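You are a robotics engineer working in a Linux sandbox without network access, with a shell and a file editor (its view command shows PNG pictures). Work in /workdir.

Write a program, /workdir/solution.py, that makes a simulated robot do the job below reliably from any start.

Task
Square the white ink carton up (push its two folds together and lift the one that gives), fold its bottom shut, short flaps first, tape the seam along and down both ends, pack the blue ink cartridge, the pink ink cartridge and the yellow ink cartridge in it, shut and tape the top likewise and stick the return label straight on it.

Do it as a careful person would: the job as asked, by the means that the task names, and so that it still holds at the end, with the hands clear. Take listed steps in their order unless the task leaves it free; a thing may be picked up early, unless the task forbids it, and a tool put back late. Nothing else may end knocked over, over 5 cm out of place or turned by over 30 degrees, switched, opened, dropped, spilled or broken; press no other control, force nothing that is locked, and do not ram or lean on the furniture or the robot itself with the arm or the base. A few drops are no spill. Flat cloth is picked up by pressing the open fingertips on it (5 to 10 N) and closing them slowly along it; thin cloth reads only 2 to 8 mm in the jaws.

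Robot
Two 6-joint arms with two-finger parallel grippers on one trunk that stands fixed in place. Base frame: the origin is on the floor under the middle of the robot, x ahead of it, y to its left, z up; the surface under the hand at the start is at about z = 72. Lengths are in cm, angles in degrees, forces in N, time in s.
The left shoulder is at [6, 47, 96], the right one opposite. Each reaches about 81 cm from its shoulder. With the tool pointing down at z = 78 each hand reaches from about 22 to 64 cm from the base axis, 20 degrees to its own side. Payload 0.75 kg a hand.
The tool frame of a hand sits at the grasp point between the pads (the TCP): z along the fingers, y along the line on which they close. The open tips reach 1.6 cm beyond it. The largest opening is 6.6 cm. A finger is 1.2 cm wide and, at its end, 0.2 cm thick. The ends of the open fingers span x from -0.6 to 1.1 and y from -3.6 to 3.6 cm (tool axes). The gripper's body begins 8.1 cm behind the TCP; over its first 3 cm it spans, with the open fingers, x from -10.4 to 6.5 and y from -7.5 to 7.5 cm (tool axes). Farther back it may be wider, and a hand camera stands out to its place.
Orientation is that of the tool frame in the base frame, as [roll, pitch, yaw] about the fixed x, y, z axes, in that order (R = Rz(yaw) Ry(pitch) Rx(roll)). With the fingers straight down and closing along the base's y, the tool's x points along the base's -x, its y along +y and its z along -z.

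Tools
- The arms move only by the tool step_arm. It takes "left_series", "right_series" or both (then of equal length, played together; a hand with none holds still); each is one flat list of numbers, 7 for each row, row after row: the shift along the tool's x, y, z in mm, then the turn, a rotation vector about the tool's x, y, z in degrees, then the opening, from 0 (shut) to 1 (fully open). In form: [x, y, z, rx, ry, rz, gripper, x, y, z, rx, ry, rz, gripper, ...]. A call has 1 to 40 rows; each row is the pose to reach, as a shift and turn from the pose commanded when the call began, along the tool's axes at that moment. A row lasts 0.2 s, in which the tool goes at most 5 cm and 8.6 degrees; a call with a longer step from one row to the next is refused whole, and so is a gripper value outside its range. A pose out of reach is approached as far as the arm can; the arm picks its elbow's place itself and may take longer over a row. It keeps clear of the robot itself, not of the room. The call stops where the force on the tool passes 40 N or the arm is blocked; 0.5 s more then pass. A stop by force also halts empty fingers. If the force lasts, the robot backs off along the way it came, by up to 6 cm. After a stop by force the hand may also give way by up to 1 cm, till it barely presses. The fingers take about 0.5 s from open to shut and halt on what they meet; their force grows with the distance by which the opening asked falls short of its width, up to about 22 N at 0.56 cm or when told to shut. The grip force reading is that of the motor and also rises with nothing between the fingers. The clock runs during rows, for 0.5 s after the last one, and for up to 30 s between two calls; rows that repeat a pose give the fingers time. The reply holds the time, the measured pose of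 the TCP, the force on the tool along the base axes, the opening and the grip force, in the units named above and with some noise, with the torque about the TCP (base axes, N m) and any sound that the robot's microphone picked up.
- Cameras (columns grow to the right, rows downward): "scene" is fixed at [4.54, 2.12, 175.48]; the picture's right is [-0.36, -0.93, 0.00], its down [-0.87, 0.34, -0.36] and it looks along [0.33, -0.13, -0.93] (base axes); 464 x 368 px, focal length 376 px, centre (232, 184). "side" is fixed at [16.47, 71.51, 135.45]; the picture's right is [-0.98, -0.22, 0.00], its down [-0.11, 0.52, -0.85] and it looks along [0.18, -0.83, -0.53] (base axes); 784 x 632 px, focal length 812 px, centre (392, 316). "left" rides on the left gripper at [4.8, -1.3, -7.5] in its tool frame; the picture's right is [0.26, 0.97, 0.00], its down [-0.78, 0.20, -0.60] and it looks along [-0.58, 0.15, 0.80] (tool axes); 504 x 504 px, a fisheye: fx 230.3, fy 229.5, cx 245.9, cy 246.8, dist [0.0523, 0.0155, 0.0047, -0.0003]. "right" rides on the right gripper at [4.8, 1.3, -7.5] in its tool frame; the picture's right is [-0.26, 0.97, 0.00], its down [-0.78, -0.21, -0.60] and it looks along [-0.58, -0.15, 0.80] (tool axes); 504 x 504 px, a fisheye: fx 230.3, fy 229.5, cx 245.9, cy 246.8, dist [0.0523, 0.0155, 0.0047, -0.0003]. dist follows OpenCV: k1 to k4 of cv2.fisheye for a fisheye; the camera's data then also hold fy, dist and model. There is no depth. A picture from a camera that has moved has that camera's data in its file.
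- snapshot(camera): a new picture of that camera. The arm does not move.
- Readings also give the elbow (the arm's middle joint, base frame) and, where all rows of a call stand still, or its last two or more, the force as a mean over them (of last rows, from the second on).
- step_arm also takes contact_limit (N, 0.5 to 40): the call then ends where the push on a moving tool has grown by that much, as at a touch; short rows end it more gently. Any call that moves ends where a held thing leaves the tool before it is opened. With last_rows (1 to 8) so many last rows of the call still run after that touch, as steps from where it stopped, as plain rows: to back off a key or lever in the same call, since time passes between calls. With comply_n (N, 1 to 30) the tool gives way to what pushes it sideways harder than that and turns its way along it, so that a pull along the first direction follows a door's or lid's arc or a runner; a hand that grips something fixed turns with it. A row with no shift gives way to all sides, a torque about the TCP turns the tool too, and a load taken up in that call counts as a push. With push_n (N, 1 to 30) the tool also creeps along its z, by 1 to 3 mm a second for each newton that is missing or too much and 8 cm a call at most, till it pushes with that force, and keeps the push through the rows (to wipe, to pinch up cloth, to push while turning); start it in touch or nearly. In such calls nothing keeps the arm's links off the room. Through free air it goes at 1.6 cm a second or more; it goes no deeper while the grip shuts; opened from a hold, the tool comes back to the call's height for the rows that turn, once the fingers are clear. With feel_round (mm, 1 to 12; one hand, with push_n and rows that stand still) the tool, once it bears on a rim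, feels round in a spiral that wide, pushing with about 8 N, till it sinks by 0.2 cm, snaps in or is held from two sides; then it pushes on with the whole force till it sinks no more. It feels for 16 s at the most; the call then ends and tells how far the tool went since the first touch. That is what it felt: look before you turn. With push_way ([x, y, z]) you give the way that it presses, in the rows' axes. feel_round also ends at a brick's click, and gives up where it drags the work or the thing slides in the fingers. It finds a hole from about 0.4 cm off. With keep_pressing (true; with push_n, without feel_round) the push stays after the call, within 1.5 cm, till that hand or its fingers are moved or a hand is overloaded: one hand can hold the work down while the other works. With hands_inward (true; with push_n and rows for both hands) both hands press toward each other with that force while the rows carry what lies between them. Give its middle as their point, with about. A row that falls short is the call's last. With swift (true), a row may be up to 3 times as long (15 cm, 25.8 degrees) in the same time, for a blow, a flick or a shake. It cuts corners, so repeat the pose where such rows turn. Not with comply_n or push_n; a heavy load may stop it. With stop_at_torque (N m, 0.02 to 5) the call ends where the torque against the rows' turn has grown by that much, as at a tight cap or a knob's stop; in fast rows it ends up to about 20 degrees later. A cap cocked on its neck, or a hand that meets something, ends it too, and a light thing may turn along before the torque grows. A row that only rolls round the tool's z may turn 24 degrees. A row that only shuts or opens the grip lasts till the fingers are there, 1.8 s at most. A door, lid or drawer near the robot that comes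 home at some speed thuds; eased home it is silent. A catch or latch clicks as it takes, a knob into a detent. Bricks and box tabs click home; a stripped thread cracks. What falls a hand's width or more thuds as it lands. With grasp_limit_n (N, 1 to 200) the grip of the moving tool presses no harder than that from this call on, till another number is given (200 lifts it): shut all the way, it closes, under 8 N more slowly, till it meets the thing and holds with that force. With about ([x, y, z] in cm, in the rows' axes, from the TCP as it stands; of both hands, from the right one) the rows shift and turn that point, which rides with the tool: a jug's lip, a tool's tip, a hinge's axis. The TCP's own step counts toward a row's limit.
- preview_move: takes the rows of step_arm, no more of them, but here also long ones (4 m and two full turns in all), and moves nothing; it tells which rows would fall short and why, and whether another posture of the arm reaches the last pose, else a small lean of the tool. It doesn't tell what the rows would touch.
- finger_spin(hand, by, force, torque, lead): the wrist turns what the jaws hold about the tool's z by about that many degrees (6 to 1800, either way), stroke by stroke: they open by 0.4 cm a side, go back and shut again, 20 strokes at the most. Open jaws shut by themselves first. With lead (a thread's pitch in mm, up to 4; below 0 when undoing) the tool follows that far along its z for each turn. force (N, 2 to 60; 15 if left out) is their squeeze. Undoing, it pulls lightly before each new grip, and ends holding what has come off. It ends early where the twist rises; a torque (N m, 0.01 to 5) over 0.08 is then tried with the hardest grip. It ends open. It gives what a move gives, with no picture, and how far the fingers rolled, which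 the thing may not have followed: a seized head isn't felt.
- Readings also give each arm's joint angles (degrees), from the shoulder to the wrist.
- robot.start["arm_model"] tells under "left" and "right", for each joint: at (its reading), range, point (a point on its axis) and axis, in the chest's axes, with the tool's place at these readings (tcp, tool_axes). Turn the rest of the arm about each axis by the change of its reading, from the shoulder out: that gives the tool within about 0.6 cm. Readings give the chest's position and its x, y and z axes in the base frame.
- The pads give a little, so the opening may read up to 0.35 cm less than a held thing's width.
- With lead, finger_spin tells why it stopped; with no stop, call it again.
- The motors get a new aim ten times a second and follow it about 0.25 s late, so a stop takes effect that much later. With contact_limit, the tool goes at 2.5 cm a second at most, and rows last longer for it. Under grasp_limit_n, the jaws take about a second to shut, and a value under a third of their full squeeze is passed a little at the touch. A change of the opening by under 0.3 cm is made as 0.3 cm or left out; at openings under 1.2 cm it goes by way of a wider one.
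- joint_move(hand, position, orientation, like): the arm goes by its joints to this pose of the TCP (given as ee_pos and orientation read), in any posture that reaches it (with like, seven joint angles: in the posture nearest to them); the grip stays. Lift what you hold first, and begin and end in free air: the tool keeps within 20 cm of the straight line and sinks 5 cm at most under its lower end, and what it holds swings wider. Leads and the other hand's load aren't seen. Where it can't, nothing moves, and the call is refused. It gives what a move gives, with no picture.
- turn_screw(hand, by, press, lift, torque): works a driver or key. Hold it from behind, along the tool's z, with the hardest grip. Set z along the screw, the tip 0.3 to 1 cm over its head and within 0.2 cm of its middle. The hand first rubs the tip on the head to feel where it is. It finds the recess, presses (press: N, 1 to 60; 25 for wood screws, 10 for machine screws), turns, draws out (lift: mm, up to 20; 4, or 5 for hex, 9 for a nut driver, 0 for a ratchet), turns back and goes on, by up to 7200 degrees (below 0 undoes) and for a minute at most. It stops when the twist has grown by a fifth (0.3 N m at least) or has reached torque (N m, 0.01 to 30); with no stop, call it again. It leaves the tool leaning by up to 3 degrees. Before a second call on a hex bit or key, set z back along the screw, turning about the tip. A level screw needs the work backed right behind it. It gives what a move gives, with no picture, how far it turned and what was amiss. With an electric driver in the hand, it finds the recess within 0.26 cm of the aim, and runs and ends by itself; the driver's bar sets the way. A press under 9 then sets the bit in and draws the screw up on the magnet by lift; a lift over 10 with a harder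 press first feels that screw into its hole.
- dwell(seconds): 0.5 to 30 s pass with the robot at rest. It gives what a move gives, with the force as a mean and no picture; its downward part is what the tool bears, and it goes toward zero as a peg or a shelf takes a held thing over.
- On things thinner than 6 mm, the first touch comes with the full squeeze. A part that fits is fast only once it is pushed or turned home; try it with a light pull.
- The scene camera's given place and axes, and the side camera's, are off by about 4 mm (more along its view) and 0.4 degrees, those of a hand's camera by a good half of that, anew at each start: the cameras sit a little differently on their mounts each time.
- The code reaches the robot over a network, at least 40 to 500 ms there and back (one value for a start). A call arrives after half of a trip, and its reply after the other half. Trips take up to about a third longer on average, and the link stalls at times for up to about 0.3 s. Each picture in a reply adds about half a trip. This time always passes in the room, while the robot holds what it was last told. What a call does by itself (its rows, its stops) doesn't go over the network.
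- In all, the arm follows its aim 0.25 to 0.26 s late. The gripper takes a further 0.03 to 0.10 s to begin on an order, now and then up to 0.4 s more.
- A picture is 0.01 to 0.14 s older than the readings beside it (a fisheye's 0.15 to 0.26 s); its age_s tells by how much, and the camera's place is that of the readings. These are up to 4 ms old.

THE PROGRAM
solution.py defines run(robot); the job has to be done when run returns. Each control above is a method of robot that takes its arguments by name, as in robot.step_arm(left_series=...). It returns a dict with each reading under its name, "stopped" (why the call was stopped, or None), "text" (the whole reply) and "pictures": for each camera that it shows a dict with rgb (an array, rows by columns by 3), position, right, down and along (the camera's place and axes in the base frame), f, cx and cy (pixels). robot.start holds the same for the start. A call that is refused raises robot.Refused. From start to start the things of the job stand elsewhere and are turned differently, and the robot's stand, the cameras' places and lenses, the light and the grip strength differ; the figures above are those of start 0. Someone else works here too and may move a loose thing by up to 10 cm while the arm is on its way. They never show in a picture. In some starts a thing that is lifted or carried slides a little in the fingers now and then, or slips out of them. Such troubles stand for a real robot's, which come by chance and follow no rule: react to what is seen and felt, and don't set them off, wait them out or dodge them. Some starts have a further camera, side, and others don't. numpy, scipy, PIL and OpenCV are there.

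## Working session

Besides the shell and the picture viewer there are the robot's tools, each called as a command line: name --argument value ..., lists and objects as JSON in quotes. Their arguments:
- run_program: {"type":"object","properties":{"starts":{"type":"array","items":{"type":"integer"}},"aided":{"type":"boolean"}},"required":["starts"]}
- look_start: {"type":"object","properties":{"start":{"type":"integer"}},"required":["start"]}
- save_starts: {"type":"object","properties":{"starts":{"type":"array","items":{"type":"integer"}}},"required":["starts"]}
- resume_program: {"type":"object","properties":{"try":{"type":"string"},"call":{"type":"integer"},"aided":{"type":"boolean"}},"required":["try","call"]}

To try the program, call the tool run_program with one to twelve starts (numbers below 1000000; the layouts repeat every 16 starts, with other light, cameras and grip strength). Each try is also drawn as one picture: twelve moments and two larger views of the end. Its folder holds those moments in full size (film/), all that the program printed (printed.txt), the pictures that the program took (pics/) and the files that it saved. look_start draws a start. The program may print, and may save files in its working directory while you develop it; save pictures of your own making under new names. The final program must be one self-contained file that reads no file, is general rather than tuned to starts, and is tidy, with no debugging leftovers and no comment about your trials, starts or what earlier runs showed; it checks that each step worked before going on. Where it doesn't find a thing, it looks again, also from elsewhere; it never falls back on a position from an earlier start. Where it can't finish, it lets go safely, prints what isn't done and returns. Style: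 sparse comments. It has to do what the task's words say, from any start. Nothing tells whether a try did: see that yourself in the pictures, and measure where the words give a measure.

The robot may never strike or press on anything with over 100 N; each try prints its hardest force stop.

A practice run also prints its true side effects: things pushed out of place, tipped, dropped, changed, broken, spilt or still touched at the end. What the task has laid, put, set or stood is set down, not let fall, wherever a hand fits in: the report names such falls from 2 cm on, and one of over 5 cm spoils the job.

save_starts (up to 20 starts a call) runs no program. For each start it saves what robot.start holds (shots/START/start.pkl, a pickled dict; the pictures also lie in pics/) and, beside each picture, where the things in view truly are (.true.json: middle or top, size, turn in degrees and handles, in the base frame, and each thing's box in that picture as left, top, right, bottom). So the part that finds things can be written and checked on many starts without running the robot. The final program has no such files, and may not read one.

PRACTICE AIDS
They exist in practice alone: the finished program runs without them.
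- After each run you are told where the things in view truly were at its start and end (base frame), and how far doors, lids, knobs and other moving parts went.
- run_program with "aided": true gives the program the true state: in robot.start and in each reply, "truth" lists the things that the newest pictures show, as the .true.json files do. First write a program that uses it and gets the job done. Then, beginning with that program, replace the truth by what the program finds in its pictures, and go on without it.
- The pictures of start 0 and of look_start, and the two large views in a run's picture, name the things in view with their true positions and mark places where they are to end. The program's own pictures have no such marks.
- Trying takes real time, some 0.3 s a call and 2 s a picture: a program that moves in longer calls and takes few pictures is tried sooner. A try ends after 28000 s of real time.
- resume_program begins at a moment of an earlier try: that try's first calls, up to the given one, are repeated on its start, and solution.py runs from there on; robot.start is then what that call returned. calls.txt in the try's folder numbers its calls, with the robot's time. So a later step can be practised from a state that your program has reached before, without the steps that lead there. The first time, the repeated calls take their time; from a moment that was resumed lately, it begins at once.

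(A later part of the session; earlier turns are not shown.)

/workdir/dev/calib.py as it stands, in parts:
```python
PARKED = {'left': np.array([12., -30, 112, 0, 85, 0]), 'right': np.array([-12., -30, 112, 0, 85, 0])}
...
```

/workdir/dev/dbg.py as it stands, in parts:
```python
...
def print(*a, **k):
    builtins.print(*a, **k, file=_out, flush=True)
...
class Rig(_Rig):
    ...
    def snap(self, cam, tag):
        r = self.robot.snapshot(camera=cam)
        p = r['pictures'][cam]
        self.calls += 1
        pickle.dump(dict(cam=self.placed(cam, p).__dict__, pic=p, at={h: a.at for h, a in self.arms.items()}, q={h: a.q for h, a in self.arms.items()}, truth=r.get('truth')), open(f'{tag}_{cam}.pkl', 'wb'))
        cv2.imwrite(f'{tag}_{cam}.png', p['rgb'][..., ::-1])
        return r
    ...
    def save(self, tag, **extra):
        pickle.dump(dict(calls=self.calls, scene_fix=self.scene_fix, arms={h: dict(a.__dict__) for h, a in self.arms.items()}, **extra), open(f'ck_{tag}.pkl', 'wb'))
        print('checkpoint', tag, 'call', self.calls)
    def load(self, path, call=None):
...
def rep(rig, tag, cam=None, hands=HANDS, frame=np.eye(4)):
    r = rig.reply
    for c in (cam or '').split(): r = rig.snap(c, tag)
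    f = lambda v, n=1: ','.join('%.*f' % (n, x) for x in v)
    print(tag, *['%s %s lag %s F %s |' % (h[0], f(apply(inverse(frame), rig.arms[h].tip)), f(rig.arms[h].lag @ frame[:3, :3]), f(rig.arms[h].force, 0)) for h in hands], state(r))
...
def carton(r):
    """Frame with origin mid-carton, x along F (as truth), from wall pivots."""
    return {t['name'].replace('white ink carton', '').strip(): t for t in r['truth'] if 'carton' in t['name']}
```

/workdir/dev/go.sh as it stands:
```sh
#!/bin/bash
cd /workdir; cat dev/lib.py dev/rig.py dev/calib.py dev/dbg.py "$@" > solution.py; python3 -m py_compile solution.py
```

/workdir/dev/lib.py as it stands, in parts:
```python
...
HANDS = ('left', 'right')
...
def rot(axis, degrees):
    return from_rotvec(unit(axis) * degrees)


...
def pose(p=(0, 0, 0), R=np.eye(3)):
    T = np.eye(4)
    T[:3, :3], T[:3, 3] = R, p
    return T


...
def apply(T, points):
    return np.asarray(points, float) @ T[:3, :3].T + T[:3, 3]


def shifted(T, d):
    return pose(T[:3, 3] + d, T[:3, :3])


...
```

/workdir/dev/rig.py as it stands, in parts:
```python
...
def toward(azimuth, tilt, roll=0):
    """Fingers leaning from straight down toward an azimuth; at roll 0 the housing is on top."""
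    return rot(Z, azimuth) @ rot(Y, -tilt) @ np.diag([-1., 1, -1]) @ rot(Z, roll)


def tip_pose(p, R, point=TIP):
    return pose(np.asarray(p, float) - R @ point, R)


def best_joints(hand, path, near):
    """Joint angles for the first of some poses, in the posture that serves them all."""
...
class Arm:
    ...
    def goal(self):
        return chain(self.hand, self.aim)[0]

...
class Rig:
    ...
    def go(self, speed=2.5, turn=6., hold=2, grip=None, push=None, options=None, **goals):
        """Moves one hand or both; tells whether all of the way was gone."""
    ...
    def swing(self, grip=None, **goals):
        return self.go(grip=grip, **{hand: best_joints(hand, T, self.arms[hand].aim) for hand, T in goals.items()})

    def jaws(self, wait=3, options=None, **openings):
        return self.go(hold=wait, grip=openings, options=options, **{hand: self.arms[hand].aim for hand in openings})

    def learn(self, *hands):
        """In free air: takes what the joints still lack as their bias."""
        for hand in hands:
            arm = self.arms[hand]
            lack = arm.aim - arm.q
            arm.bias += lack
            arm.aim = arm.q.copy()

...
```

```bash
cd /workdir; cat dev/rig.py; cat dev/dbg.py
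```

```text
SOFTNESS = np.array([0.33, 0.29, 0.16, 0.8, 0.5, 3])


def toward(azimuth, tilt, roll=0):
    """Fingers leaning from straight down toward an azimuth; at roll 0 the housing is on top."""
    return rot(Z, azimuth) @ rot(Y, -tilt) @ np.diag([-1., 1, -1]) @ rot(Z, roll)


def tip_pose(p, R, point=TIP):
    return pose(np.asarray(p, float) - R @ point, R)


def best_joints(hand, path, near):
    """Joint angles for the first of some poses, in the posture that serves them all."""
    path = path if isinstance(path, list) else [path]
    q = solve_joints(hand, path[0], near)[0]
    options = [wrap(q), wrap(q * [1, 1, 1, 1, -1, 1] + [0, 0, 0, 180, 0, 180])]

    def cost(q):
        total, worst = np.abs(q - near).sum(), overrun(q, 25)[3:].sum()
        for A, B in zip(path, path[1:]):
            for s in np.linspace(0.2, 1, 5):
                q = solve_joints(hand, blend(A, B, s), q)[0]
                worst = max(worst, overrun(q, 25)[3:].sum())
        return total + 30 * worst

    return min(options, key=cost)


def overrun(q, margin=0):
    return np.maximum(0, np.maximum(LIMITS[:, 0] + margin - q, q - LIMITS[:, 1] + margin))


class Arm:
    def __init__(self, hand):
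        self.hand = hand
        self.offset, self.bias = np.zeros(6), np.zeros(6)
        self.mount = np.eye(4)
        self.grip = 1.
        self.point, self.push = TIP, np.zeros(3)
        self.load_at, self.load = TIP, 0.

    def read(self, reply):
        get = lambda key: reply[f'{self.hand}_{key}']
        self.reading = pose(get('ee_pos'), Rotation.from_euler('xyz', get('orientation'), degrees=True).as_matrix())
        self.angles = np.delete(get('joint angles'), 2) * MIRROR[self.hand]
        self.opening, self.force = get('opening'), np.array(get('force'))

    def restart(self):
        self.sent, self.aim, self.push = self.reading.copy(), self.q, np.zeros(3)

    @property
    def q(self):
        return self.angles + self.offset

    @property
    def at(self):
        return chain(self.hand, self.q)[0] @ inverse(chain(self.hand, self.angles)[0]) @ self.reading

    @property
    def goal(self):
        return chain(self.hand, self.aim)[0]

    @property
    def tip(self):
        return apply(self.at, TIP)

    @property
    def lag(self):
        return apply(self.goal, TIP) - self.tip

    def command(self, q, sense, push):
        """The pose to ask for, so that the joints get to q against friction, droop, load and push."""
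        T, points, axes = chain(self.hand, q)
        moments = np.cross(apply(T, self.point) - points, push) + np.cross(apply(T, self.load_at) - points, self.load * Z)
        give = SOFTNESS * (moments * axes).sum(1) / 100
        lever = np.linalg.norm((apply(T, [0, 0, -8]) - SHOULDER[self.hand])[:2]) / 30
        friction = np.array([0.15, 0.15 + 0.55 * lever, 0.39, 0.18, 0.25, 0.18])
        droop = np.array([-0.1, 0.85 - 0.8 * lever, -0.1, 0, 0, 0])
        return chain(self.hand, q - self.offset + self.bias + droop + give + sense * friction)[0]


class Rig:
    def __init__(self, robot):
        self.robot = robot
        self.arms = {hand: Arm(hand) for hand in HANDS}
        self.left, self.right = self.arms.values()
        self.scene_fix = np.eye(4)
        self.read(robot.start)
        for arm in self.arms.values():
            arm.restart()

    def read(self, reply):
        self.reply = reply
        for arm in self.arms.values():
            arm.read(reply)
        return reply

    def plan(self, goals, speed, turn):
        """Joint rows through lists of goals: poses are reached in a line, joint angles by the joints."""
        rows = [{hand: self.arms[hand].aim for hand in goals}]
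        for k in range(max(map(len, goals.values()))):
            first = rows[-1]
            ends = {hand: path[min(k, len(path) - 1)] for hand, path in goals.items()}
            starts = {hand: chain(hand, q)[0] for hand, q in first.items()}
            done, stride = 0., 1.
            while done < 1 - 1e-9:
                stride = min(stride * 1.5, 1 - done)
                for _ in range(12):
                    row, load = {}, 0
                    for hand, end in ends.items():
                        last, s = rows[-1][hand], done + stride
                        if end.ndim == 1:
                            row[hand] = first[hand] + s * (end - first[hand])
                        else:
                            row[hand] = solve_joints(hand, blend(starts[hand], end, s), last)[0]
                        shift, angle = gap(chain(hand, last)[0], chain(hand, row[hand])[0])
                        load = max(load, shift / speed, angle / turn, np.abs(row[hand] - last).max() / 13)
                    if load <= 1:
                        break
                    stride *= max(0.3, 0.97 / load)
                done += stride
                rows.append(row)
        return rows

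    def go(self, speed=2.5, turn=6., hold=2, grip=None, push=None, options=None, **goals):
        """Moves one hand or both; tells whether all of the way was gone."""
        goals = {hand: g if isinstance(g, list) else [g] for hand, g in goals.items()}
        rows = self.plan(goals, speed, turn)
        sense = {hand: np.zeros(6) for hand in goals}
        steps = []
        pushes = {hand: self.arms[hand].push for hand in goals}
        wanted = {hand: np.asarray((push or {}).get(hand, pushes[hand]), float) for hand in goals}
        ramp = math.ceil(max(np.linalg.norm(wanted[hand] - pushes[hand]) for hand in goals) / 4)
        rows += [rows[-1]] * max(0, ramp + 1 - len(rows))
        for k, (last, row) in enumerate(zip(rows, rows[1:] + [rows[-1]] * hold)):
            sense = {hand: np.clip(sense[hand] + (row[hand] - last[hand]) / 0.12, -1, 1) for hand in goals}
            share = min(1, (k + 1) / max(1, ramp))
            steps.append((row, sense, {hand: pushes[hand] + share * (wanted[hand] - pushes[hand]) for hand in goals}))
        steps += [steps[-1]] * max(0, hold - 1) + [(rows[-1], {hand: 0 for hand in goals}, wanted)]
        for hand, opening in (grip or {}).items():
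            self.arms[hand].grip = opening
        return all(self.play(steps[i:i + 40], options or {}) for i in range(0, len(steps), 40))

    def play(self, steps, options):
        poses, series = {}, {}
        for hand in steps[0][0]:
            arm = self.arms[hand]
            poses[hand] = [arm.command(row[hand], sense[hand], push[hand]) for row, sense, push in steps]
            moves = [inverse(arm.sent) @ T for T in poses[hand]]
            series[hand + '_series'] = [round(float(v), 4) for D in moves for v in (*D[:3, 3] * 10, *rotvec(D[:3, :3]), arm.grip)]
        reply = self.read(self.robot.step_arm(**series, **options))
        short = re.search(r'out of reach.*?row (\d+)', reply['text'])
        last = int(short[1]) - 1 if short else -1
        for hand in poses:
            arm = self.arms[hand]
            arm.sent, arm.aim, arm.push = poses[hand][last], steps[last][0][hand], steps[last][2][hand]
            if reply['stopped']:
                arm.restart()
            elif np.abs(arm.q - arm.aim).max() > 25:
                arm.aim = solve_joints(hand, arm.goal, arm.q)[0]
        return not (reply['stopped'] or short)

    def swing(self, grip=None, **goals):
        return self.go(grip=grip, **{hand: best_joints(hand, T, self.arms[hand].aim) for hand, T in goals.items()})

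    def jaws(self, wait=3, options=None, **openings):
        return self.go(hold=wait, grip=openings, options=options, **{hand: self.arms[hand].aim for hand in openings})

    def learn(self, *hands):
        """In free air: takes what the joints still lack as their bias."""
        for hand in hands:
            arm = self.arms[hand]
            lack = arm.aim - arm.q
            arm.bias += lack
            arm.aim = arm.q.copy()

    def picture(self, camera):
        return self.placed(camera, self.robot.snapshot(camera=camera)['pictures'][camera])

    def placed(self, name, picture):
        camera = Camera(picture)
        camera.name = name
        if name in HANDS:
            arm = self.arms[name]
            camera.angles = arm.angles
            camera.in_hand = inverse(chain(name, arm.angles)[0]) @ camera.T
            camera.T = chain(name, arm.q)[0] @ arm.mount @ camera.in_hand
        else:
            camera.T = camera.T @ self.scene_fix
        return camera


def hull(opening):
    """Points on the surface of a hand, in its tool frame."""
    half = 3.3 * opening
    points = [[x, side * (half + thick), z]
              for z, xs, thick in ((1.6, (-0.2, 0.9), 0.2), (-0.8, (-1.1, 1.6), 1.1), (-3.2, (-2, 2.3), 2.1), (-5.5, (-2.9, 0, 3.1), 2.8))
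              for x in xs for side in (-1, 1)]
    points += [[x, y, z] for x in (-2, 2) for y in np.linspace(-7.5, 7.5, 7) for z in (-7.5, -10.2)]
    points += [[x, y, z] for x in (-11, -8.5, -6) for y in (-2.2, 2.2) for z in (-9, -13.5)]
    points += [[x, y, z] for x in (4, 6.5) for y in (-2.5, 0, 2.5) for z in (-7, -10)]
    points += [[3 * math.cos(a), 3 * math.sin(a), z] for a in np.arange(6) * math.pi / 3 for z in (-14, -18, -22)]
    return np.array(points)


def clearance(points, box):
    frame, half = box
    outside = np.abs(apply(inverse(frame), points)) - half
    return (np.linalg.norm(np.maximum(outside, 0), axis=-1) + np.minimum(outside.max(-1), 0)).min(-1)


import pickle, builtins, os
np.set_printoptions(precision=2, suppress=True, linewidth=200)
_out = open('out.txt', 'w')
def print(*a, **k):
    builtins.print(*a, **k, file=_out, flush=True)
_Rig = Rig
class Rig(_Rig):
    calls = -1
    ignore = ()
    def read(self, r):
        self.calls += 1
        with open('replies.txt', 'a') as f: f.write('#%d\n' % self.calls + r['text'] + '\n\n')
        extra = [l[:170] for l in r['text'].split('\n') if l and not re.match(r'(left|right)_|chest|stops so far|time_s|(left|right) joints allow|picture', l)]
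        if extra and self.calls: print('  !!', self.calls, extra)
        return super().read(r)
    def plan(self, goals, speed, turn):
        rows = super().plan(goals, speed, turn)
        for h in goals:
            Q = np.array([r[h] for r in rows])
            if overrun(Q).any(): print('  !! limits', h, Q.min(0), Q.max(0))
            P = np.array([apply(chain(h, q)[0], hull(self.arms[h].grip)) for q in Q])
            boxes = {'platform': (pose([-10, 0, 80]), np.array([25, 70, 3.5]))}
            for t in self.reply.get('truth') or []:
                if t['name'].endswith('cartridge') or t['name'] == 'label feeder':
                    boxes[t['name']] = (pose(t['centre'], rot(Z, t['yaw'])), np.array(t['size']) / 2)
            for n, b in boxes.items():
                c = clearance(P, b)
                if c.min() < 0.3 and n not in self.ignore: print('  !! near', h, n, '%.1f' % c.min())
        return rows
    def snap(self, cam, tag):
        r = self.robot.snapshot(camera=cam)
        p = r['pictures'][cam]
        self.calls += 1
        pickle.dump(dict(cam=self.placed(cam, p).__dict__, pic=p, at={h: a.at for h, a in self.arms.items()}, q={h: a.q for h, a in self.arms.items()}, truth=r.get('truth')), open(f'{tag}_{cam}.pkl', 'wb'))
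        cv2.imwrite(f'{tag}_{cam}.png', p['rgb'][..., ::-1])
        return r
    def picture(self, cam):
        return self.placed(cam, self.snap(cam, 'p%03d' % (self.calls + 1))['pictures'][cam])
    def save(self, tag, **extra):
        pickle.dump(dict(calls=self.calls, scene_fix=self.scene_fix, arms={h: dict(a.__dict__) for h, a in self.arms.items()}, **extra), open(f'ck_{tag}.pkl', 'wb'))
        print('checkpoint', tag, 'call', self.calls)
    def load(self, path, call=None):
        d = pickle.load(open('/workdir/runs/' + path, 'rb'))
        for h, a in self.arms.items():
            for k in set(d['arms'][h]) - {'reading', 'angles', 'opening', 'force'}: setattr(a, k, d['arms'][h][k])
        self.calls, self.scene_fix = d['calls'], d['scene_fix']
        if call:
            self.calls = call
            for a in self.arms.values(): a.restart()
        return d
SHORT = {'left wall': 'LW', 'right wall': 'RW', 'back wall': 'BW', 'left bottom flap': 'lb', 'right bottom flap': 'rb', 'front bottom flap': 'fb', 'back bottom flap': 'bb', 'left top flap': 'lt', 'right top flap': 'rt', 'front top flap': 'ft', 'back top flap': 'bt'}
def state(r):
    s = ''
    for t in sorted(r.get('truth') or [], key=lambda t: t['name']):
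        n = t['name'].replace('white ink carton', '').strip()
        if n in SHORT and round(t['now']) and n not in ('back wall', 'right wall'): s += ' %s=%d' % (SHORT[n], round(t['now']))
        elif n == '': s += ' C=%s/%d/%d' % (t['centre'], t['yaw'], t['tilt'])
    return s
def rep(rig, tag, cam=None, hands=HANDS, frame=np.eye(4)):
    r = rig.reply
    for c in (cam or '').split(): r = rig.snap(c, tag)
    f = lambda v, n=1: ','.join('%.*f' % (n, x) for x in v)
    print(tag, *['%s %s lag %s F %s |' % (h[0], f(apply(inverse(frame), rig.arms[h].tip)), f(rig.arms[h].lag @ frame[:3, :3]), f(rig.arms[h].force, 0)) for h in hands], state(r))
def thing(r, name):
    for t in r['truth']:
        if t['name'] == name: return t
def flat_frame(r):
    t = thing(r, 'white ink carton inside')
    R = rot(Z, t['yaw'] + 90)
    return pose(np.array([*t['top'][:2], 72]) + R @ X * 4.5, R)
def gun_state(rig, r):
    t = thing(r, 'blue tape gun')
    if t: print('   gun', t['centre'], t['yaw'], t['tilt'], 'in tool', apply(inverse(rig.right.at), [t['centre'], t.get('handles', [t['centre']])[0]]).ravel())
def gunpose(p, psi, lam):
    t = rot(Z, psi) @ X
    l = math.radians(lam)
    u = -(math.cos(l) * Z + math.sin(l) * t); v = -(math.cos(l) * t - math.sin(l) * Z)
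    return pose(p, np.column_stack([u, v, np.cross(u, v)]))
CAM = {'right': pose([4.8, 1.3, -7.5], Rotation.from_matrix(np.column_stack([[-0.26, 0.97, 0.00], [-0.78, -0.21, -0.60], [-0.58, -0.15, 0.80]])).as_matrix()),
       'left': pose([4.8, -1.3, -7.5], Rotation.from_matrix(np.column_stack([[0.26, 0.97, 0.00], [-0.78, 0.20, -0.60], [-0.58, 0.15, 0.80]])).as_matrix())}
def look_pose(hand, eye, at, up=Z, lift=22):
    eye = np.asarray(eye, float)
    along = unit(np.asarray(at, float) - eye)
    down = unit(-np.asarray(up, float) + along * np.dot(up, along))
    return pose(eye, np.column_stack([np.cross(down, along), down, along]) @ rot(X, -lift)) @ inverse(CAM[hand])

def carton(r):
    """Frame with origin mid-carton, x along F (as truth), from wall pivots."""
    return {t['name'].replace('white ink carton', '').strip(): t for t in r['truth'] if 'carton' in t['name']}
```

```bash
cd /workdir; cat dev/calib.py; cat dev/e12.py dev/e13.py dev/e18.py
```

```text
PARKED = {'left': np.array([12., -30, 112, 0, 85, 0]), 'right': np.array([-12., -30, 112, 0, 85, 0])}
SURVEY = [(-7, -15, 128, 0, 55, -100), (0, -5, 125, 45, 55, -90), (15, 5, 118, 55, 50, -20), (28, 2, 118, 30, 35, 40),
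          (36, 22, 71, 0, 92, 115), (42, 8, 100, 0, 55, 10), (48, 4, 118, -50, 50, 70), (22, -15, 128, -35, 60, 125)]
GRAIN_SCALE = 6
GRAIN_GRID = np.dstack(np.meshgrid(np.arange(16, 92, 1 / GRAIN_SCALE), np.arange(-76, 76, 1 / GRAIN_SCALE), TABLE, indexing='ij'))
FINGER_CORNERS = np.array([[0.9, -3.3, 1.6], [0.9, 3.3, 1.6]])


def blur(image, sigma):
    return cv2.GaussianBlur(image, (0, 0), sigma)


def is_wood(rgb):
    hue, saturation, value = cv2.split(cv2.cvtColor(rgb, cv2.COLOR_RGB2HSV))
    return (hue > 11) & (hue < 33) & (saturation > 75) & (value > 50)


def grain(camera):
    """The table's grain as seen from straight above, and where it is seen."""
    image = camera.sample(GRAIN_GRID)
    mask = cv2.morphologyEx(is_wood(image).astype(np.uint8), cv2.MORPH_CLOSE, np.ones((3, 3)))
    mask = cv2.erode(mask, np.ones((7, 7))).astype(np.float32)
    rays = camera.T[:3, 3] - GRAIN_GRID
    mask *= rays[..., 2] / (rays**2).sum(2) * camera.focal[0] > 2
    smooth = lambda a, sigma: blur(a * mask, sigma) / (blur(mask, sigma) + 1e-3)
    shade = np.log(image[..., :2].astype(np.float32).sum(2) + 20)
    bands = smooth(shade, 1) - smooth(shade, 6)
    return bands / np.sqrt(smooth(bands**2, 12) + 1e-5) * mask, mask


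def match_grain(view, chart, half, search):
    """Places in a view, the same places in the chart, and weights that are low along the grain."""
    found = []
    padded = np.pad(chart[0], search)
    for i in range(half, view[0].shape[0] - half, 20):
        for j in range(half, view[0].shape[1] - half, 20):
            patch = np.s_[i - half:i + half + 1, j - half:j + half + 1]
            if view[1][patch].mean() < 0.6 or chart[1][patch].mean() < 0.5:
                continue
            region = padded[i - half:i + half + 1 + 2 * search, j - half:j + half + 1 + 2 * search]
            scores = cv2.matchTemplate(region, view[0][patch], cv2.TM_CCORR_NORMED)
            _, top, _, (v, u) = cv2.minMaxLoc(scores)
            if top < 0.35 or min(u, v) == 0 or max(u, v) == 2 * search:
                continue
            n = scores[u - 1:u + 2, v - 1:v + 2]
            cross = (n[0, 0] + n[2, 2] - n[0, 2] - n[2, 0]) / 4
            curvature = -np.array([[n[0, 1] + n[2, 1] - 2 * top, cross], [cross, n[1, 0] + n[1, 2] - 2 * top]])
            sharp, axes = np.linalg.eigh(curvature)
            if sharp[0] > 1e-6:
                d = np.linalg.solve(curvature, [(n[2, 1] - n[0, 1]) / 2, (n[1, 2] - n[1, 0]) / 2]).clip(-1, 1)
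                d = np.append(d + [u - search, v - search], 0) / GRAIN_SCALE
                found.append((GRAIN_GRID[i, j], GRAIN_GRID[i, j] + d, (axes * (sharp / sharp[1])**0.75) @ axes.T * top))
    return [np.array(column) for column in zip(*found)]


def finger_corners(views):
    """The pixels of the open fingers' corners: they are what stays dark in all views."""
    bright = np.max([view.rgb.max(2) for view in views], 0).astype(np.float32)
    found = []
    for corner in FINGER_CORNERS:
        u, v = views[0].project(apply(views[0].T @ inverse(views[0].in_hand), corner)).round().astype(int)
        window = cv2.resize(bright[v - 25:v + 25, u - 25:u + 25], None, fx=4, fy=4)
        rows, columns = np.nonzero(window < np.percentile(window, [8, 60]).mean())
        k = np.argmax(-np.sign(corner[1]) * columns - 1.5 * rows)
        found.append((np.array([columns[k], rows[k]]) + 0.5) / 4 - 0.5 + [u - 25, v - 25])
    return np.array(found)


def fit_arms(scene, views):
    """Joint offsets, camera mounts and the scene camera's error that make all views of the grain agree."""
    scale = np.r_[[0.4] * 6, np.tile(np.r_[[1] * 3, [3] * 3, [0.25] * 6], 2)]
    corners = {hand: finger_corners([view for view in views if view.name == hand]) for hand in HANDS}
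    given = scene.T

    def place(u):
        x = u * scale
        arms = {hand: (p[:6], nudge(p[6:])) for hand, p in zip(HANDS, x[6:].reshape(2, 12))}
        scene.T = given @ nudge(x)
        for view in views:
            view.tool = chain(view.name, view.angles + arms[view.name][0])[0]
            view.T = view.tool @ arms[view.name][1] @ view.in_hand
        return arms

    def residuals(u):
        place(u)
        errors = [np.einsum('nij,nj->ni', weights, (view.on_plane(seen, Z * TABLE) - scene.on_plane(charted, Z * TABLE))[:, :2]).ravel() / spread
                  for view, seen, charted, weights in pairs]
        for hand in HANDS:
            view = next(view for view in views if view.name == hand)
            errors += [(view.project(apply(view.tool, FINGER_CORNERS)) - corners[hand]).ravel() / 3] * 12
        return np.concatenate(errors + [u / 2] * 4)

    u = np.zeros(len(scale))
    for half, search, spread in ((30, 40, 1.), (30, 18, 0.4), (22, 7, 0.25), (20, 3, 0.2)):
        chart, pairs = grain(scene), []
        for view in views:
            found = match_grain(grain(view), chart, half, search)
            if found:
                pairs.append((view, view.project(found[0]), scene.project(found[1]), found[2]))
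        u = least_squares(residuals, u, loss='cauchy', max_nfev=15).x
        arms = place(u)
    counts = {hand: sum(len(p[1]) for p in pairs if p[0].name == hand) for hand in HANDS}
    good = min(counts.values()) > 100 and np.median(np.abs(residuals(u))) * spread < 0.05
    print(counts, np.median(np.abs(residuals(u))) * spread, (u * scale)[:6], '\n', (u * scale)[6:].reshape(2, 12))
    place(u)
    return good, arms, inverse(given) @ scene.T


def calibrate(rig):
    rig.go(**PARKED, grip={'left': 1, 'right': 1}, speed=4, hold=1)
    scene, views = rig.picture('scene'), []
    for angles in SURVEY:
        rig.go(**{hand: angles * MIRROR[hand] for hand in HANDS}, speed=4, hold=1)
        views += [rig.picture(hand) for hand in HANDS]
    good, arms, rig.scene_fix = fit_arms(scene, views)
    for hand, arm in rig.arms.items():
        arm.offset, arm.mount = arms[hand]
        arm.aim = arm.aim + arm.offset
    return good
def run(robot):
    rig = Rig(robot)
    rig.load('018_start11/ck_cal.pkl')
    C = flat_frame(rig.snap('scene', 's'))
    RL, RR = toward(-90, 28, -90), toward(90, 31, 90)
    PL = lambda y, z: C @ tip_pose([-3.9, y, z], RL)
    PR = lambda y, z: C @ tip_pose([-4.1, y, z], RR)
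    R = lambda t, c=None: rep(rig, t, c, frame=C)
    rig.swing(left=PL(12.5, 12), right=PR(-27.3, 12), grip={'left': 0, 'right': 0})
    rig.go(left=PL(12.5, 2), right=PR(-27.3, 2), speed=1.5)
    rig.learn(*HANDS)
    rig.go(left=PL(12.5, 0), right=PR(-27.3, .3), speed=.6)
    R('a0', 'left right')
    rig.go(left=PL(11.4, 0), right=PR(-26.2, .3), speed=.4)
    R('a1')
    for d in (.4, .8, 1.2, 1.6, 2, 2.5, 3):
        rig.go(left=PL(11.4 - min(d, 1) * .6, -.1), right=PR(-26.2 + d, .3 + d * .8), speed=.4)
        R('d%.1f' % d)
    R('a3', 'left right side')
    rig.save('sq')
def run(robot):
    rig = Rig(robot)
    rig.load('023_start11/ck_a60.pkl')
    C = pose([47.8, 0, 72])
    PL = lambda y, z, t=28: C @ tip_pose([-2.3, y, z], toward(-90, t, -90))
    PR = lambda y, z, t=31: C @ tip_pose([-2.4, y, z], toward(90, t, 90))
    def R(t, c=None):
        rep(rig, t, c, frame=C)
    arc = lambda a, r=15: PR(-10 - r * math.cos(math.radians(a)), .2 + r * math.sin(math.radians(a)))
    rig.go(left=PL(12.3, .1, 42), turn=3)
    R('tilt', 'scene')
    for a, r in ((70, 13.5), (80, 13.5), (88, 13.5)):
        ok = rig.go(right=arc(a, r), speed=.8)
        R('a%d' % a, 'scene')
        if not ok: break
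    rig.save('a90')
    R('a3', 'side')
    for a in (75, 60, 50, 40, 30, 20):
        rig.go(right=arc(a, 14), speed=.8)
        R('b%d' % a, 'scene')
    rig.go(right=arc(20, 18), speed=.8)
    R('free', 'scene')
    rig.read(robot.dwell(seconds=10))
    R('free10', 'side')
def run(robot):
    rig = Rig(robot)
    rig.load('033_start11/ck_a90.pkl', 83)
    def R(t, c='scene'):
        rep(rig, t, c)
    rig.go(left=shifted(rig.left.goal, [0, -1, 16]), right=shifted(rig.right.goal, [0, -3, 14]), speed=1.5)
    P = lambda p, tilt: pose(p, toward(0, tilt, 90))
    Rr = toward(0, 68, 90)
    end = np.array([37.1, -5.6, 80.8])
    T = pose(end + Rr[:, 2] * 1.2, Rr)
    last = P([48, -5.6, 100], 0)
    q = best_joints('right', [shifted(T, -Rr[:, 2] * 6), T, last], rig.right.aim); print(q)
    rig.go(right=q, left=PARKED['left'], grip={'right': .8})
    rig.learn('right')
    rig.go(right=T, speed=1)
    rig.go(right=P([39.0, -5.6, 86], 68), speed=.6, grip={'right': .3})
    R('rise', 'side')
    rig.go(right=P([39.0, -5.6, 90], 68), speed=.6, grip={'right': 0})
    R('shut', 'side')
    print(rig.right.opening)
    for k, (p, tilt) in enumerate((([39.5, -5.6, 97], 68), ([43, -5.6, 101], 35), ([48, -5.6, 100], 0))):
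        rig.go(right=P(p, tilt), speed=1.5, turn=4)
        R('lift%d' % k, 'side')
    rig.save('hang')
    print(carton(rig.snap('scene', 'e')))
```

View /workdir/start0/pics/000_side.png

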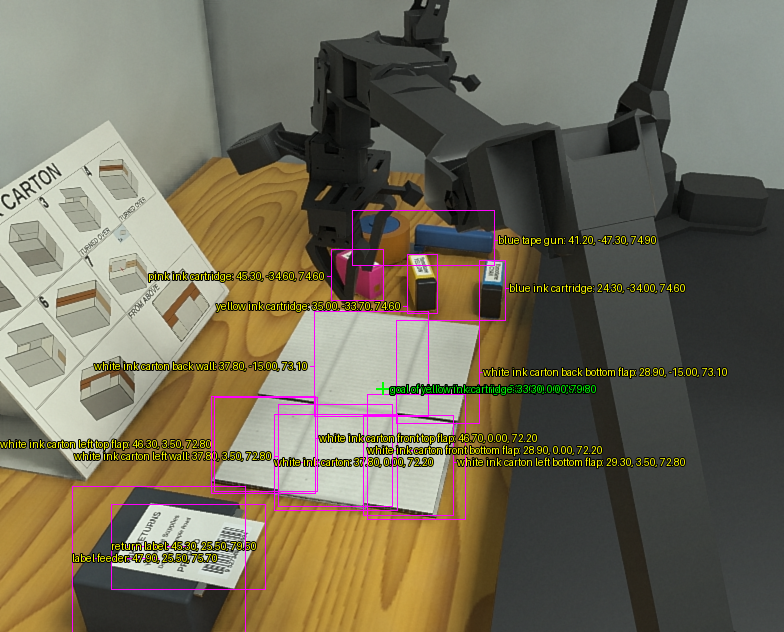

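```bash
cd /workdir; ls runs | tail -8; ls runs/035_start11; cat runs/035_start11/out.txt | cut -c1-400 | head -20; cat dev/o.sh dev/last.sh dev/sheet.py dev/crop.py
```

```text
028_start0
029_start0
030_start0
031_start0
032_start0
033_start11
034_start11
035_start11
calls.txt
ck_hang.pkl
e_scene.pkl
e_scene.png
film
film.png
lift0_side.pkl
lift0_side.png
lift1_side.pkl
lift1_side.png
lift2_side.pkl
lift2_side.png
out.txt
pics
printed.txt
replies.txt
rise_side.pkl
rise_side.png
shut_side.pkl
shut_side.png
solution.py
  !! near left label feeder -0.4
[ 78.88  42.   101.87  94.81 -65.92  50.68]
rise l 29.6,52.1,107.8 lag 0.3,-0.1,0.3 F 1,1,0 | r 40.3,-5.2,85.3 lag 0.2,-0.0,0.1 F -2,-2,-1 |  C=[48.8, 0.6, 73.7]/-87/7 LW=40
shut l 29.6,52.1,107.8 lag 0.3,-0.0,0.3 F 0,1,0 | r 40.3,-5.3,89.4 lag 0.2,0.1,0.0 F -0,-5,-1 |  C=[46.4, 0.3, 76.2]/-88/20 bb=-2 ft=2 LW=39
0.23
lift0 l 29.6,52.1,107.8 lag 0.3,-0.0,0.2 F 1,-1,-1 | r 40.5,-5.1,96.3 lag 0.5,-0.1,0.1 F 0,3,-1 |  C=[45.4, -1.0, 81.4]/-88/23 ft=1 LW=49
lift1 l 29.6,52.1,107.8 lag 0.3,-0.0,0.2 F 0,1,0 | r 43.2,-4.8,99.8 lag 0.7,-0.5,-0.2 F -3,-5,-4 |  C=[39.3, -0.8, 84.5]/-88/55 ft=1 LW=49
  !! limits right [  44.59   26.64   11.89  148.21 -111.79  -45.41] [ 58.32  56.32  68.7  180.   -67.91 -23.87]
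  !! 95 ['right hand out of reach, approached as far as the arm can: row 9 (row 9: joint 4, 5 at its end (1 is at the shoulder); short by 0.8 cm and 4.0 degrees)']
lift2 l 29.6,52.1,107.8 lag 0.3,-0.0,0.2 F 0,0,0 | r 46.1,-5.3,97.8 lag 0.1,-1.4,-0.2 F 5,4,1 |  C=[35.6, -1.6, 85.7]/-89/82 bb=-1 ft=1 LW=49
checkpoint hang call 96
{'': {'name': 'white ink carton', 'centre': [35.6, -1.7, 85.7], 'size': [22.0, 10.1, 0.4], 'yaw': -89.0, 'tilt': 82, 'foot_top_z': [80.4, 91.0]}, 'inside': {'name': 'white ink carton inside', 'top': [42.6, -1.6, 91.1], 'size': [20.8, 13.8], 'yaw': -89.0}, 'back bottom flap': {'name': 'white ink carton back bottom flap', 'centre': [46.3, -11.5, 95.8], 'handles': [[46.1, -15.2, 98.7]], 'moves': 'tur
cat $(ls -d /workdir/runs/* | sort -V | tail -1)/out.txt
#!/bin/bash
ls -d /workdir/runs/* | sort -V | tail -1
import sys,glob,os,cv2,numpy as np
# usage: sheet.py out cols scale files...
out,cols,h=sys.argv[1],int(sys.argv[2]),int(sys.argv[3])
fs=sys.argv[4:]
ims=[]
for f in fs:
    im=cv2.imread(f); s=h/im.shape[0]
    im=cv2.resize(im,None,fx=s,fy=s,interpolation=cv2.INTER_CUBIC if s>1 else cv2.INTER_AREA)
    cv2.putText(im,os.path.basename(f)[:-4],(3,14),0,0.5,(0,255,255),1)
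    ims.append(im)
w=max(i.shape[1] for i in ims); hh=max(i.shape[0] for i in ims)
rows=(len(ims)+cols-1)//cols
W=np.zeros((rows*hh,cols*w,3),np.uint8)
for k,i in enumerate(ims): W[k//cols*hh:k//cols*hh+i.shape[0],k%cols*w:k%cols*w+i.shape[1]]=i
cv2.imwrite(out,W)
import sys,os,cv2,numpy as np
# crop.py out cols x0 y0 x1 y1 scale files
out,cols=sys.argv[1],int(sys.argv[2]); x0,y0,x1,y1=map(int,sys.argv[3:7]); s=float(sys.argv[7]); ims=[]
for f in sys.argv[8:]:
    im=cv2.resize(cv2.imread(f)[y0:y1,x0:x1],None,fx=s,fy=s,interpolation=cv2.INTER_CUBIC)
    cv2.putText(im,os.path.basename(f)[:-4],(3,14),0,0.5,(0,255,255),1); ims.append(im)
ims+=[ims[0]*0]*(-len(ims)%cols)
cv2.imwrite(out,np.vstack([np.hstack(ims[i:i+cols]) for i in range(0,len(ims),cols)]))
```

```bash
cd /workdir; cat > dev/e19.py <<'E'
def standing(r):
    c = carton(r)
    t = c['']
    th = c['left wall']['now']
    F = pose([*t['centre'][:2], 72], rot(Z, t['yaw'] + 90))
    side = 15 * np.array([math.sin(math.radians(th)), -math.cos(math.radians(th)), 0])
    return apply(F, [11 * Y, -11 * Y + side]), th
def run(robot):
    rig = Rig(robot)
    rig.load('033_start11/ck_a90.pkl', 83)
    def R(t, c='scene'):
        rep(rig, t, c)
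    rig.go(left=shifted(rig.left.goal, [0, -3, 16]), right=shifted(rig.right.goal, [0, -3, 14]), speed=1.5)
    G = toward(40, 90, 90)
    P = lambda p, up, yaw=0: pose(p, rot(Z, yaw) @ rot(Y, up) @ G)
    T = P([38.3, -5.6, 80.5], 22)
    path = [shifted(T, -T[:3, 2] * 6), T, P([39.5, -5.6, 97], 22), P([42, -5.6, 101], 55), P([44, -3, 99], 90, -15)]
    q = best_joints('right', path, rig.right.aim); print(q)
    rig.go(right=q, left=PARKED['left'], grip={'right': .8})
    rig.learn('right')
    rig.go(right=T, speed=1)
    rig.go(right=P([39.0, -5.6, 86], 22), speed=.6, grip={'right': .3})
    rig.go(right=P([39.0, -5.6, 90], 22), speed=.6, grip={'right': 0})
    R('shut', 'side')
    print(rig.right.opening)
    rig.go(right=path[2:], speed=1.5, turn=4)
    R('hang', 'side')
    print(rig.right.q)
    rig.go(right=P([44, -3, 96], 90, -15), speed=.6)
    R('down', 'side')
    rig.jaws(right=.5)
    rig.go(right=shifted(rig.right.goal, -rig.right.goal[:3, 2] * 7))
    R('stood', 'side')
    rig.save('stood')
    (a, b), th = standing(rig.snap('scene', 's'))
    print(a, b, th)
    mid, az = (a + b) / 2, math.degrees(math.atan2(*(a - b)[1::-1]))
    def hands(theta, back, mid, az, z=84):
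        s, c = math.sin(math.radians(theta)), math.cos(math.radians(theta))
        half = math.hypot(22 + 15 * c, 15 * s) / 2
        aF = math.degrees(math.atan2(15 * s, 22 + 15 * c))
        out = {}
        for h, way in (('right', az), ('left', az + 180)):
            corner = mid - rot(Z, way) @ X * half
            bis = way + (theta / 2 - aF)
            depth = 1.65 / math.tan(math.radians(theta / 2))
            out[h] = tip_pose(corner + rot(Z, bis) @ X * (depth - back) + Z * (z - 72), toward(bis, 65))
        return out
    rig.swing(**hands(th, 8, mid, az, 92), grip={'left': .5, 'right': .5})
    rig.go(**hands(th, 7, mid, az))
    rig.learn(*HANDS)
    R('pre', 'scene')
    for th2 in (th, 70, 90, 110, 125, 135):
        rig.go(**hands(th2, 0, mid, az), speed=.8)
        R('t%d' % th2, 'scene')
    for th2 in (110, 95, 80):
        rig.go(**hands(th2, 0, mid, az), speed=.8)
        R('b%d' % th2, 'scene')
    rig.go(**hands(80, 4, mid, az))
    R('free', 'side')
    rig.save('square')
E
dev/go.sh dev/e19.py
```

```text
(no output)
```

resume_program --try "033_start11" --call 83 --aided true

```text
start 11: the program crashed; ended at 171 s after 14 calls; force stops 1, the hardest at 40 N; side effects: none; picture: runs/036_start11/film.png
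truly, at the start (base frame, cm): blue ink cartridge middle [34.3, -34.0, 74.6], turned 3.0 degrees; white ink carton inside top [43.3, 0.0, 79.8], turned -90.0 degrees; pink ink cartridge middle [56.4, -33.7, 74.6], turned -82.0 degrees; yellow ink cartridge middle [47.7, -34.0, 74.6], turned 2.0 degrees; return label middle [55.3, 25.5, 79.5], turned -90.0 degrees; white ink carton left bottom flap middle [39.3, 3.5, 72.8], turned to 0.0 degrees (shut 90.0, open 0.0); white ink carton front bottom flap middle [38.9, 0.0, 72.2], turned to 0.0 degrees (shut 90.0, open 0.0); white ink carton left wall middle [47.8, 3.5, 72.8], turned to 2.0 degrees (shut 90.0, open 0.0); white ink carton right bottom flap middle [39.3, -18.5, 72.4], turned to -0.0 degrees (shut 90.0, open 0.0); white ink carton back bottom flap middle [38.9, -15.0, 73.1], turned to 0.0 degrees (shut 90.0, open 0.0); white ink carton left top flap middle [56.3, 3.5, 72.8], turned to 0.0 degrees (shut 90.0, open 0.0); white ink carton right wall middle [47.8, -18.5, 72.4], turned to 2.0 degrees (shut 90.0, open 0.0); white ink carton back wall middle [47.8, -15.0, 73.1], turned to 178.0 degrees (shut 90.0, open 0.0); white ink carton front top flap middle [56.7, 0.0, 72.2], turned to 0.0 degrees (shut 90.0, open 0.0); blue tape gun middle [51.2, -47.3, 74.9], turned -2.0 degrees; label feeder middle [57.9, 25.5, 75.7], turned -90.0 degrees
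truly, at the end (base frame, cm): blue ink cartridge middle [34.3, -34.0, 74.6], turned 3.0 degrees; white ink carton inside top [44.6, 8.3, 79.8], turned -108.0 degrees; pink ink cartridge middle [56.4, -33.7, 74.6], turned -82.0 degrees; yellow ink cartridge middle [48.2, -34.0, 74.6], turned -1.0 degrees; return label middle [56.1, 26.9, 79.5], turned -96.0 degrees; white ink carton back bottom flap middle [35.7, -4.5, 73.7], turned to -0.7 degrees (shut 90.0, open 0.0); white ink carton right bottom flap middle [35.0, -8.0, 72.8], turned to 0.6 degrees (shut 90.0, open 0.0); white ink carton back wall middle [44.1, -7.3, 73.7], turned to 175.7 degrees (shut 90.0, open 0.0); white ink carton right wall middle [43.0, -10.7, 72.7], turned to 4.3 degrees (shut 90.0, open 0.0); white ink carton back top flap middle [52.6, -10.1, 73.7], turned to 0.1 degrees (shut 90.0, open 0.0); white ink carton right top flap middle [51.1, -13.4, 72.7], turned to 0.0 degrees (shut 90.0, open 0.0); white ink carton front bottom flap middle [40.5, 9.7, 72.2], turned to 0.2 degrees (shut 90.0, open 0.0); white ink carton left bottom flap middle [41.9, 12.9, 73.1], turned to 0.2 degrees (shut 90.0, open 0.0); white ink carton left wall middle [50.0, 10.2, 73.1], turned to 4.3 degrees (shut 90.0, open 0.0); white ink carton front top flap middle [57.3, 4.0, 72.2], turned to 0.8 degrees (shut 90.0, open 0.0); white ink carton left top flap middle [58.1, 7.5, 73.2], turned to -0.9 degrees (shut 90.0, open 0.0)
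truly, parts that move: white ink carton left bottom flap turns from 90 (shut) to 0 (open) degrees: 0 at the start, 0 to 3.2 on the way, 0.2 at the end; white ink carton front bottom flap turns from 90 (shut) to 0 (open) degrees: 0 at the start, -1.4 to 0.2 on the way, 0.2 at the end; white ink carton left wall turns from 90 (shut) to 0 (open) degrees: 2 at the start, 2 to 87.6 on the way, 4.3 at the end; white ink carton right bottom flap turns from 90 (shut) to 0 (open) degrees: -0 at the start, -0 to 4.3 on the way, 0.6 at the end; white ink carton back bottom flap turns from 90 (shut) to 0 (open) degrees: 0 at the start, -3 to 0 on the way, -0.7 at the end; white ink carton left top flap turns from 90 (shut) to 0 (open) degrees: 0 at the start, -1.1 to 0 on the way, -0.9 at the end; white ink carton right wall turns from 90 (shut) to 0 (open) degrees: 2 at the start, 2 to 87.6 on the way, 4.3 at the end; white ink carton back wall turns from 90 (shut) to 0 (open) degrees: 178 at the start, 92.4 to 178 on the way, 175.7 at the end
Traceback (most recent call last):
  File "solution.py", line 614, in run
    (a, b), th = standing(rig.snap('scene', 's'))
                 ~~~~~~~~^^^^^^^^^^^^^^^^^^^^^^^^
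  File "solution.py", line 582, in standing
    t = c['']
        ~^^^^
KeyError: ''
```

```bash
cd /workdir; dev/o.sh
```

```text
  !! near left label feeder -0.4
[ 60.72  34.71 133.08  20.26 -61.8  100.17]
  !! 87 ['stopped in row 6 (right hand): the held thing left the tool; the commanded pose is now the measured one']
shut l 29.7,52.1,107.8 lag 0.2,-0.1,0.3 F -0,0,2 | r 39.2,-4.2,89.3 lag 0.7,-0.1,0.3 F 1,1,-1 |  bb=-3 fb=-1 ft=1 lb=2 lt=-1 LW=2
0.86
  !! limits right [ 42.34   9.87  78.8   21.11 -45.73 -74.31] [ 56.63  24.4  122.5  208.97  -1.98  92.71]
  !! 90 ['right hand out of reach, approached as far as the arm can: row 23 (row 23: joint 4 at its end (1 is at the shoulder); short by 0.3 cm and 2.0 degrees)']
hang l 29.6,52.1,107.8 lag 0.2,-0.1,0.3 F -0,0,-1 | r 40.9,-4.0,98.8 lag 1.2,-0.3,0.5 F -2,-0,-5 |  bb=-3 fb=-1 ft=1 lb=2 lt=-1 LW=2
[ 50.84   9.42 108.89 173.1   -4.94 -48.93]
  !! limits right [ 42.34   9.93  82.17 192.08 -41.45 -68.58] [ 48.88  25.64 106.47 211.6   -7.79 -50.9 ]
  !! 92 ['right hand out of reach, approached as far as the arm can: row 1 (row 1: joint 4 at its end (1 is at the shoulder); short by 0.8 cm and 3.0 degrees)']
down l 29.6,52.1,107.8 lag 0.2,-0.1,0.3 F -0,1,-0 | r 41.0,-3.9,99.1 lag 1.4,-0.1,-0.3 F -4,-5,-2 |  bb=-3 fb=-1 ft=1 lb=2 lt=-1 LW=2
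  !! limits right [ 48.34  11.23 104.1  195.35 -11.52 -67.97] [ 48.34  11.23 104.1  195.35 -11.52 -67.97]
  !! limits right [ 47.7   -1.62 104.1  192.79 -16.22 -67.97] [ 48.34  11.23 112.25 195.35 -11.52 -65.59]
stood l 29.6,52.1,107.8 lag 0.2,-0.1,0.3 F 1,-0,-2 | r 37.2,-8.4,103.6 lag 1.6,-0.1,-0.7 F 0,-0,-1 |  bb=-1 ft=1 lt=-1 LW=4 rb=1
checkpoint stood call 96
```

```bash
cd /workdir; r=runs/036_start11; ls $r/film; python3 dev/sheet.py v/a.png 3 380 $(ls $r/film/* | tail -9); sed -n '/^#8[5-8]/,/^$/p' $r/replies.txt | grep -v "^left\|chest" | cut -c1-200 | head -60
```

```text
00_0s.png
01_17s.png
02_30s.png
03_59s.png
04_70s.png
05_82s.png
06_93s.png
07_104s.png
08_116s.png
09_150s.png
10_168s.png
11_171s.png
#85
time_s: 149.8
right_ee_pos: [34.34, -9.85, 82.7]
right_orientation: [105.7, -13.1, 127.7]
right_force: [0.7, -0.7, -3.2]
right_ft_torque: [0.09, -0.11, 0.03]
right_opening: 5.3
right_grip_force: 0.0
right_joint angles: [60.4, 34.6, 0.0, 133.5, 20.6, -63.5, 99.2]
right_elbow: [16.81, -27.9, 117.3]
right joints allow a turn about the tool's z of: [70.0, -270.0]
stops so far: 1, the hardest at 40 N

#86
time_s: 153.1
right_ee_pos: [38.13, -6.08, 80.93]
right_orientation: [106.7, -13.8, 127.4]
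right_force: [-7.8, -11.7, 5.4]
right_ft_torque: [-0.14, -0.13, 0.12]
right_opening: 5.36
right_grip_force: 6.0
right_joint angles: [57.8, 40.4, 0.0, 121.4, 18.8, -56.5, 98.4]
right_elbow: [18.8, -26.69, 114.99]
right joints allow a turn about the tool's z of: [70.0, -270.0]
stops so far: 1, the hardest at 40 N

#87
time_s: 155.3
right_ee_pos: [38.32, -5.75, 83.6]
right_orientation: [107.1, -14.3, 127.6]
right_force: [-1.5, -0.5, -0.2]
right_ft_torque: [-0.05, 0.02, -0.06]
right_opening: 1.9
right_grip_force: 1.9
right_joint angles: [57.6, 35.4, 0.0, 122.1, 19.1, -51.9, 97.4]
right_elbow: [17.91, -28.31, 116.99]
right joints allow a turn about the tool's z of: [70.0, -270.0]
stops so far: 1, the hardest at 40 N
stopped in row 6 (right hand): the held thing left the tool; the commanded pose is now the measured one

#88
time_s: 159.1
right_ee_pos: [38.15, -5.65, 89.87]
right_orientation: [107.3, -15.2, 127.6]
right_force: [1.0, 0.6, -1.3]
right_ft_torque: [-0.14, 0.23, 0.0]
right_opening: 0.86
right_grip_force: 31.9
right_joint angles: [57.7, 24.0, 0.0, 123.7, 22.1, -42.6, 93.7]
right_elbow: [15.39, -32.1, 121.0]
right joints allow a turn about the tool's z of: [80.0, -270.0]
stops so far: 1, the hardest at 40 N
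```

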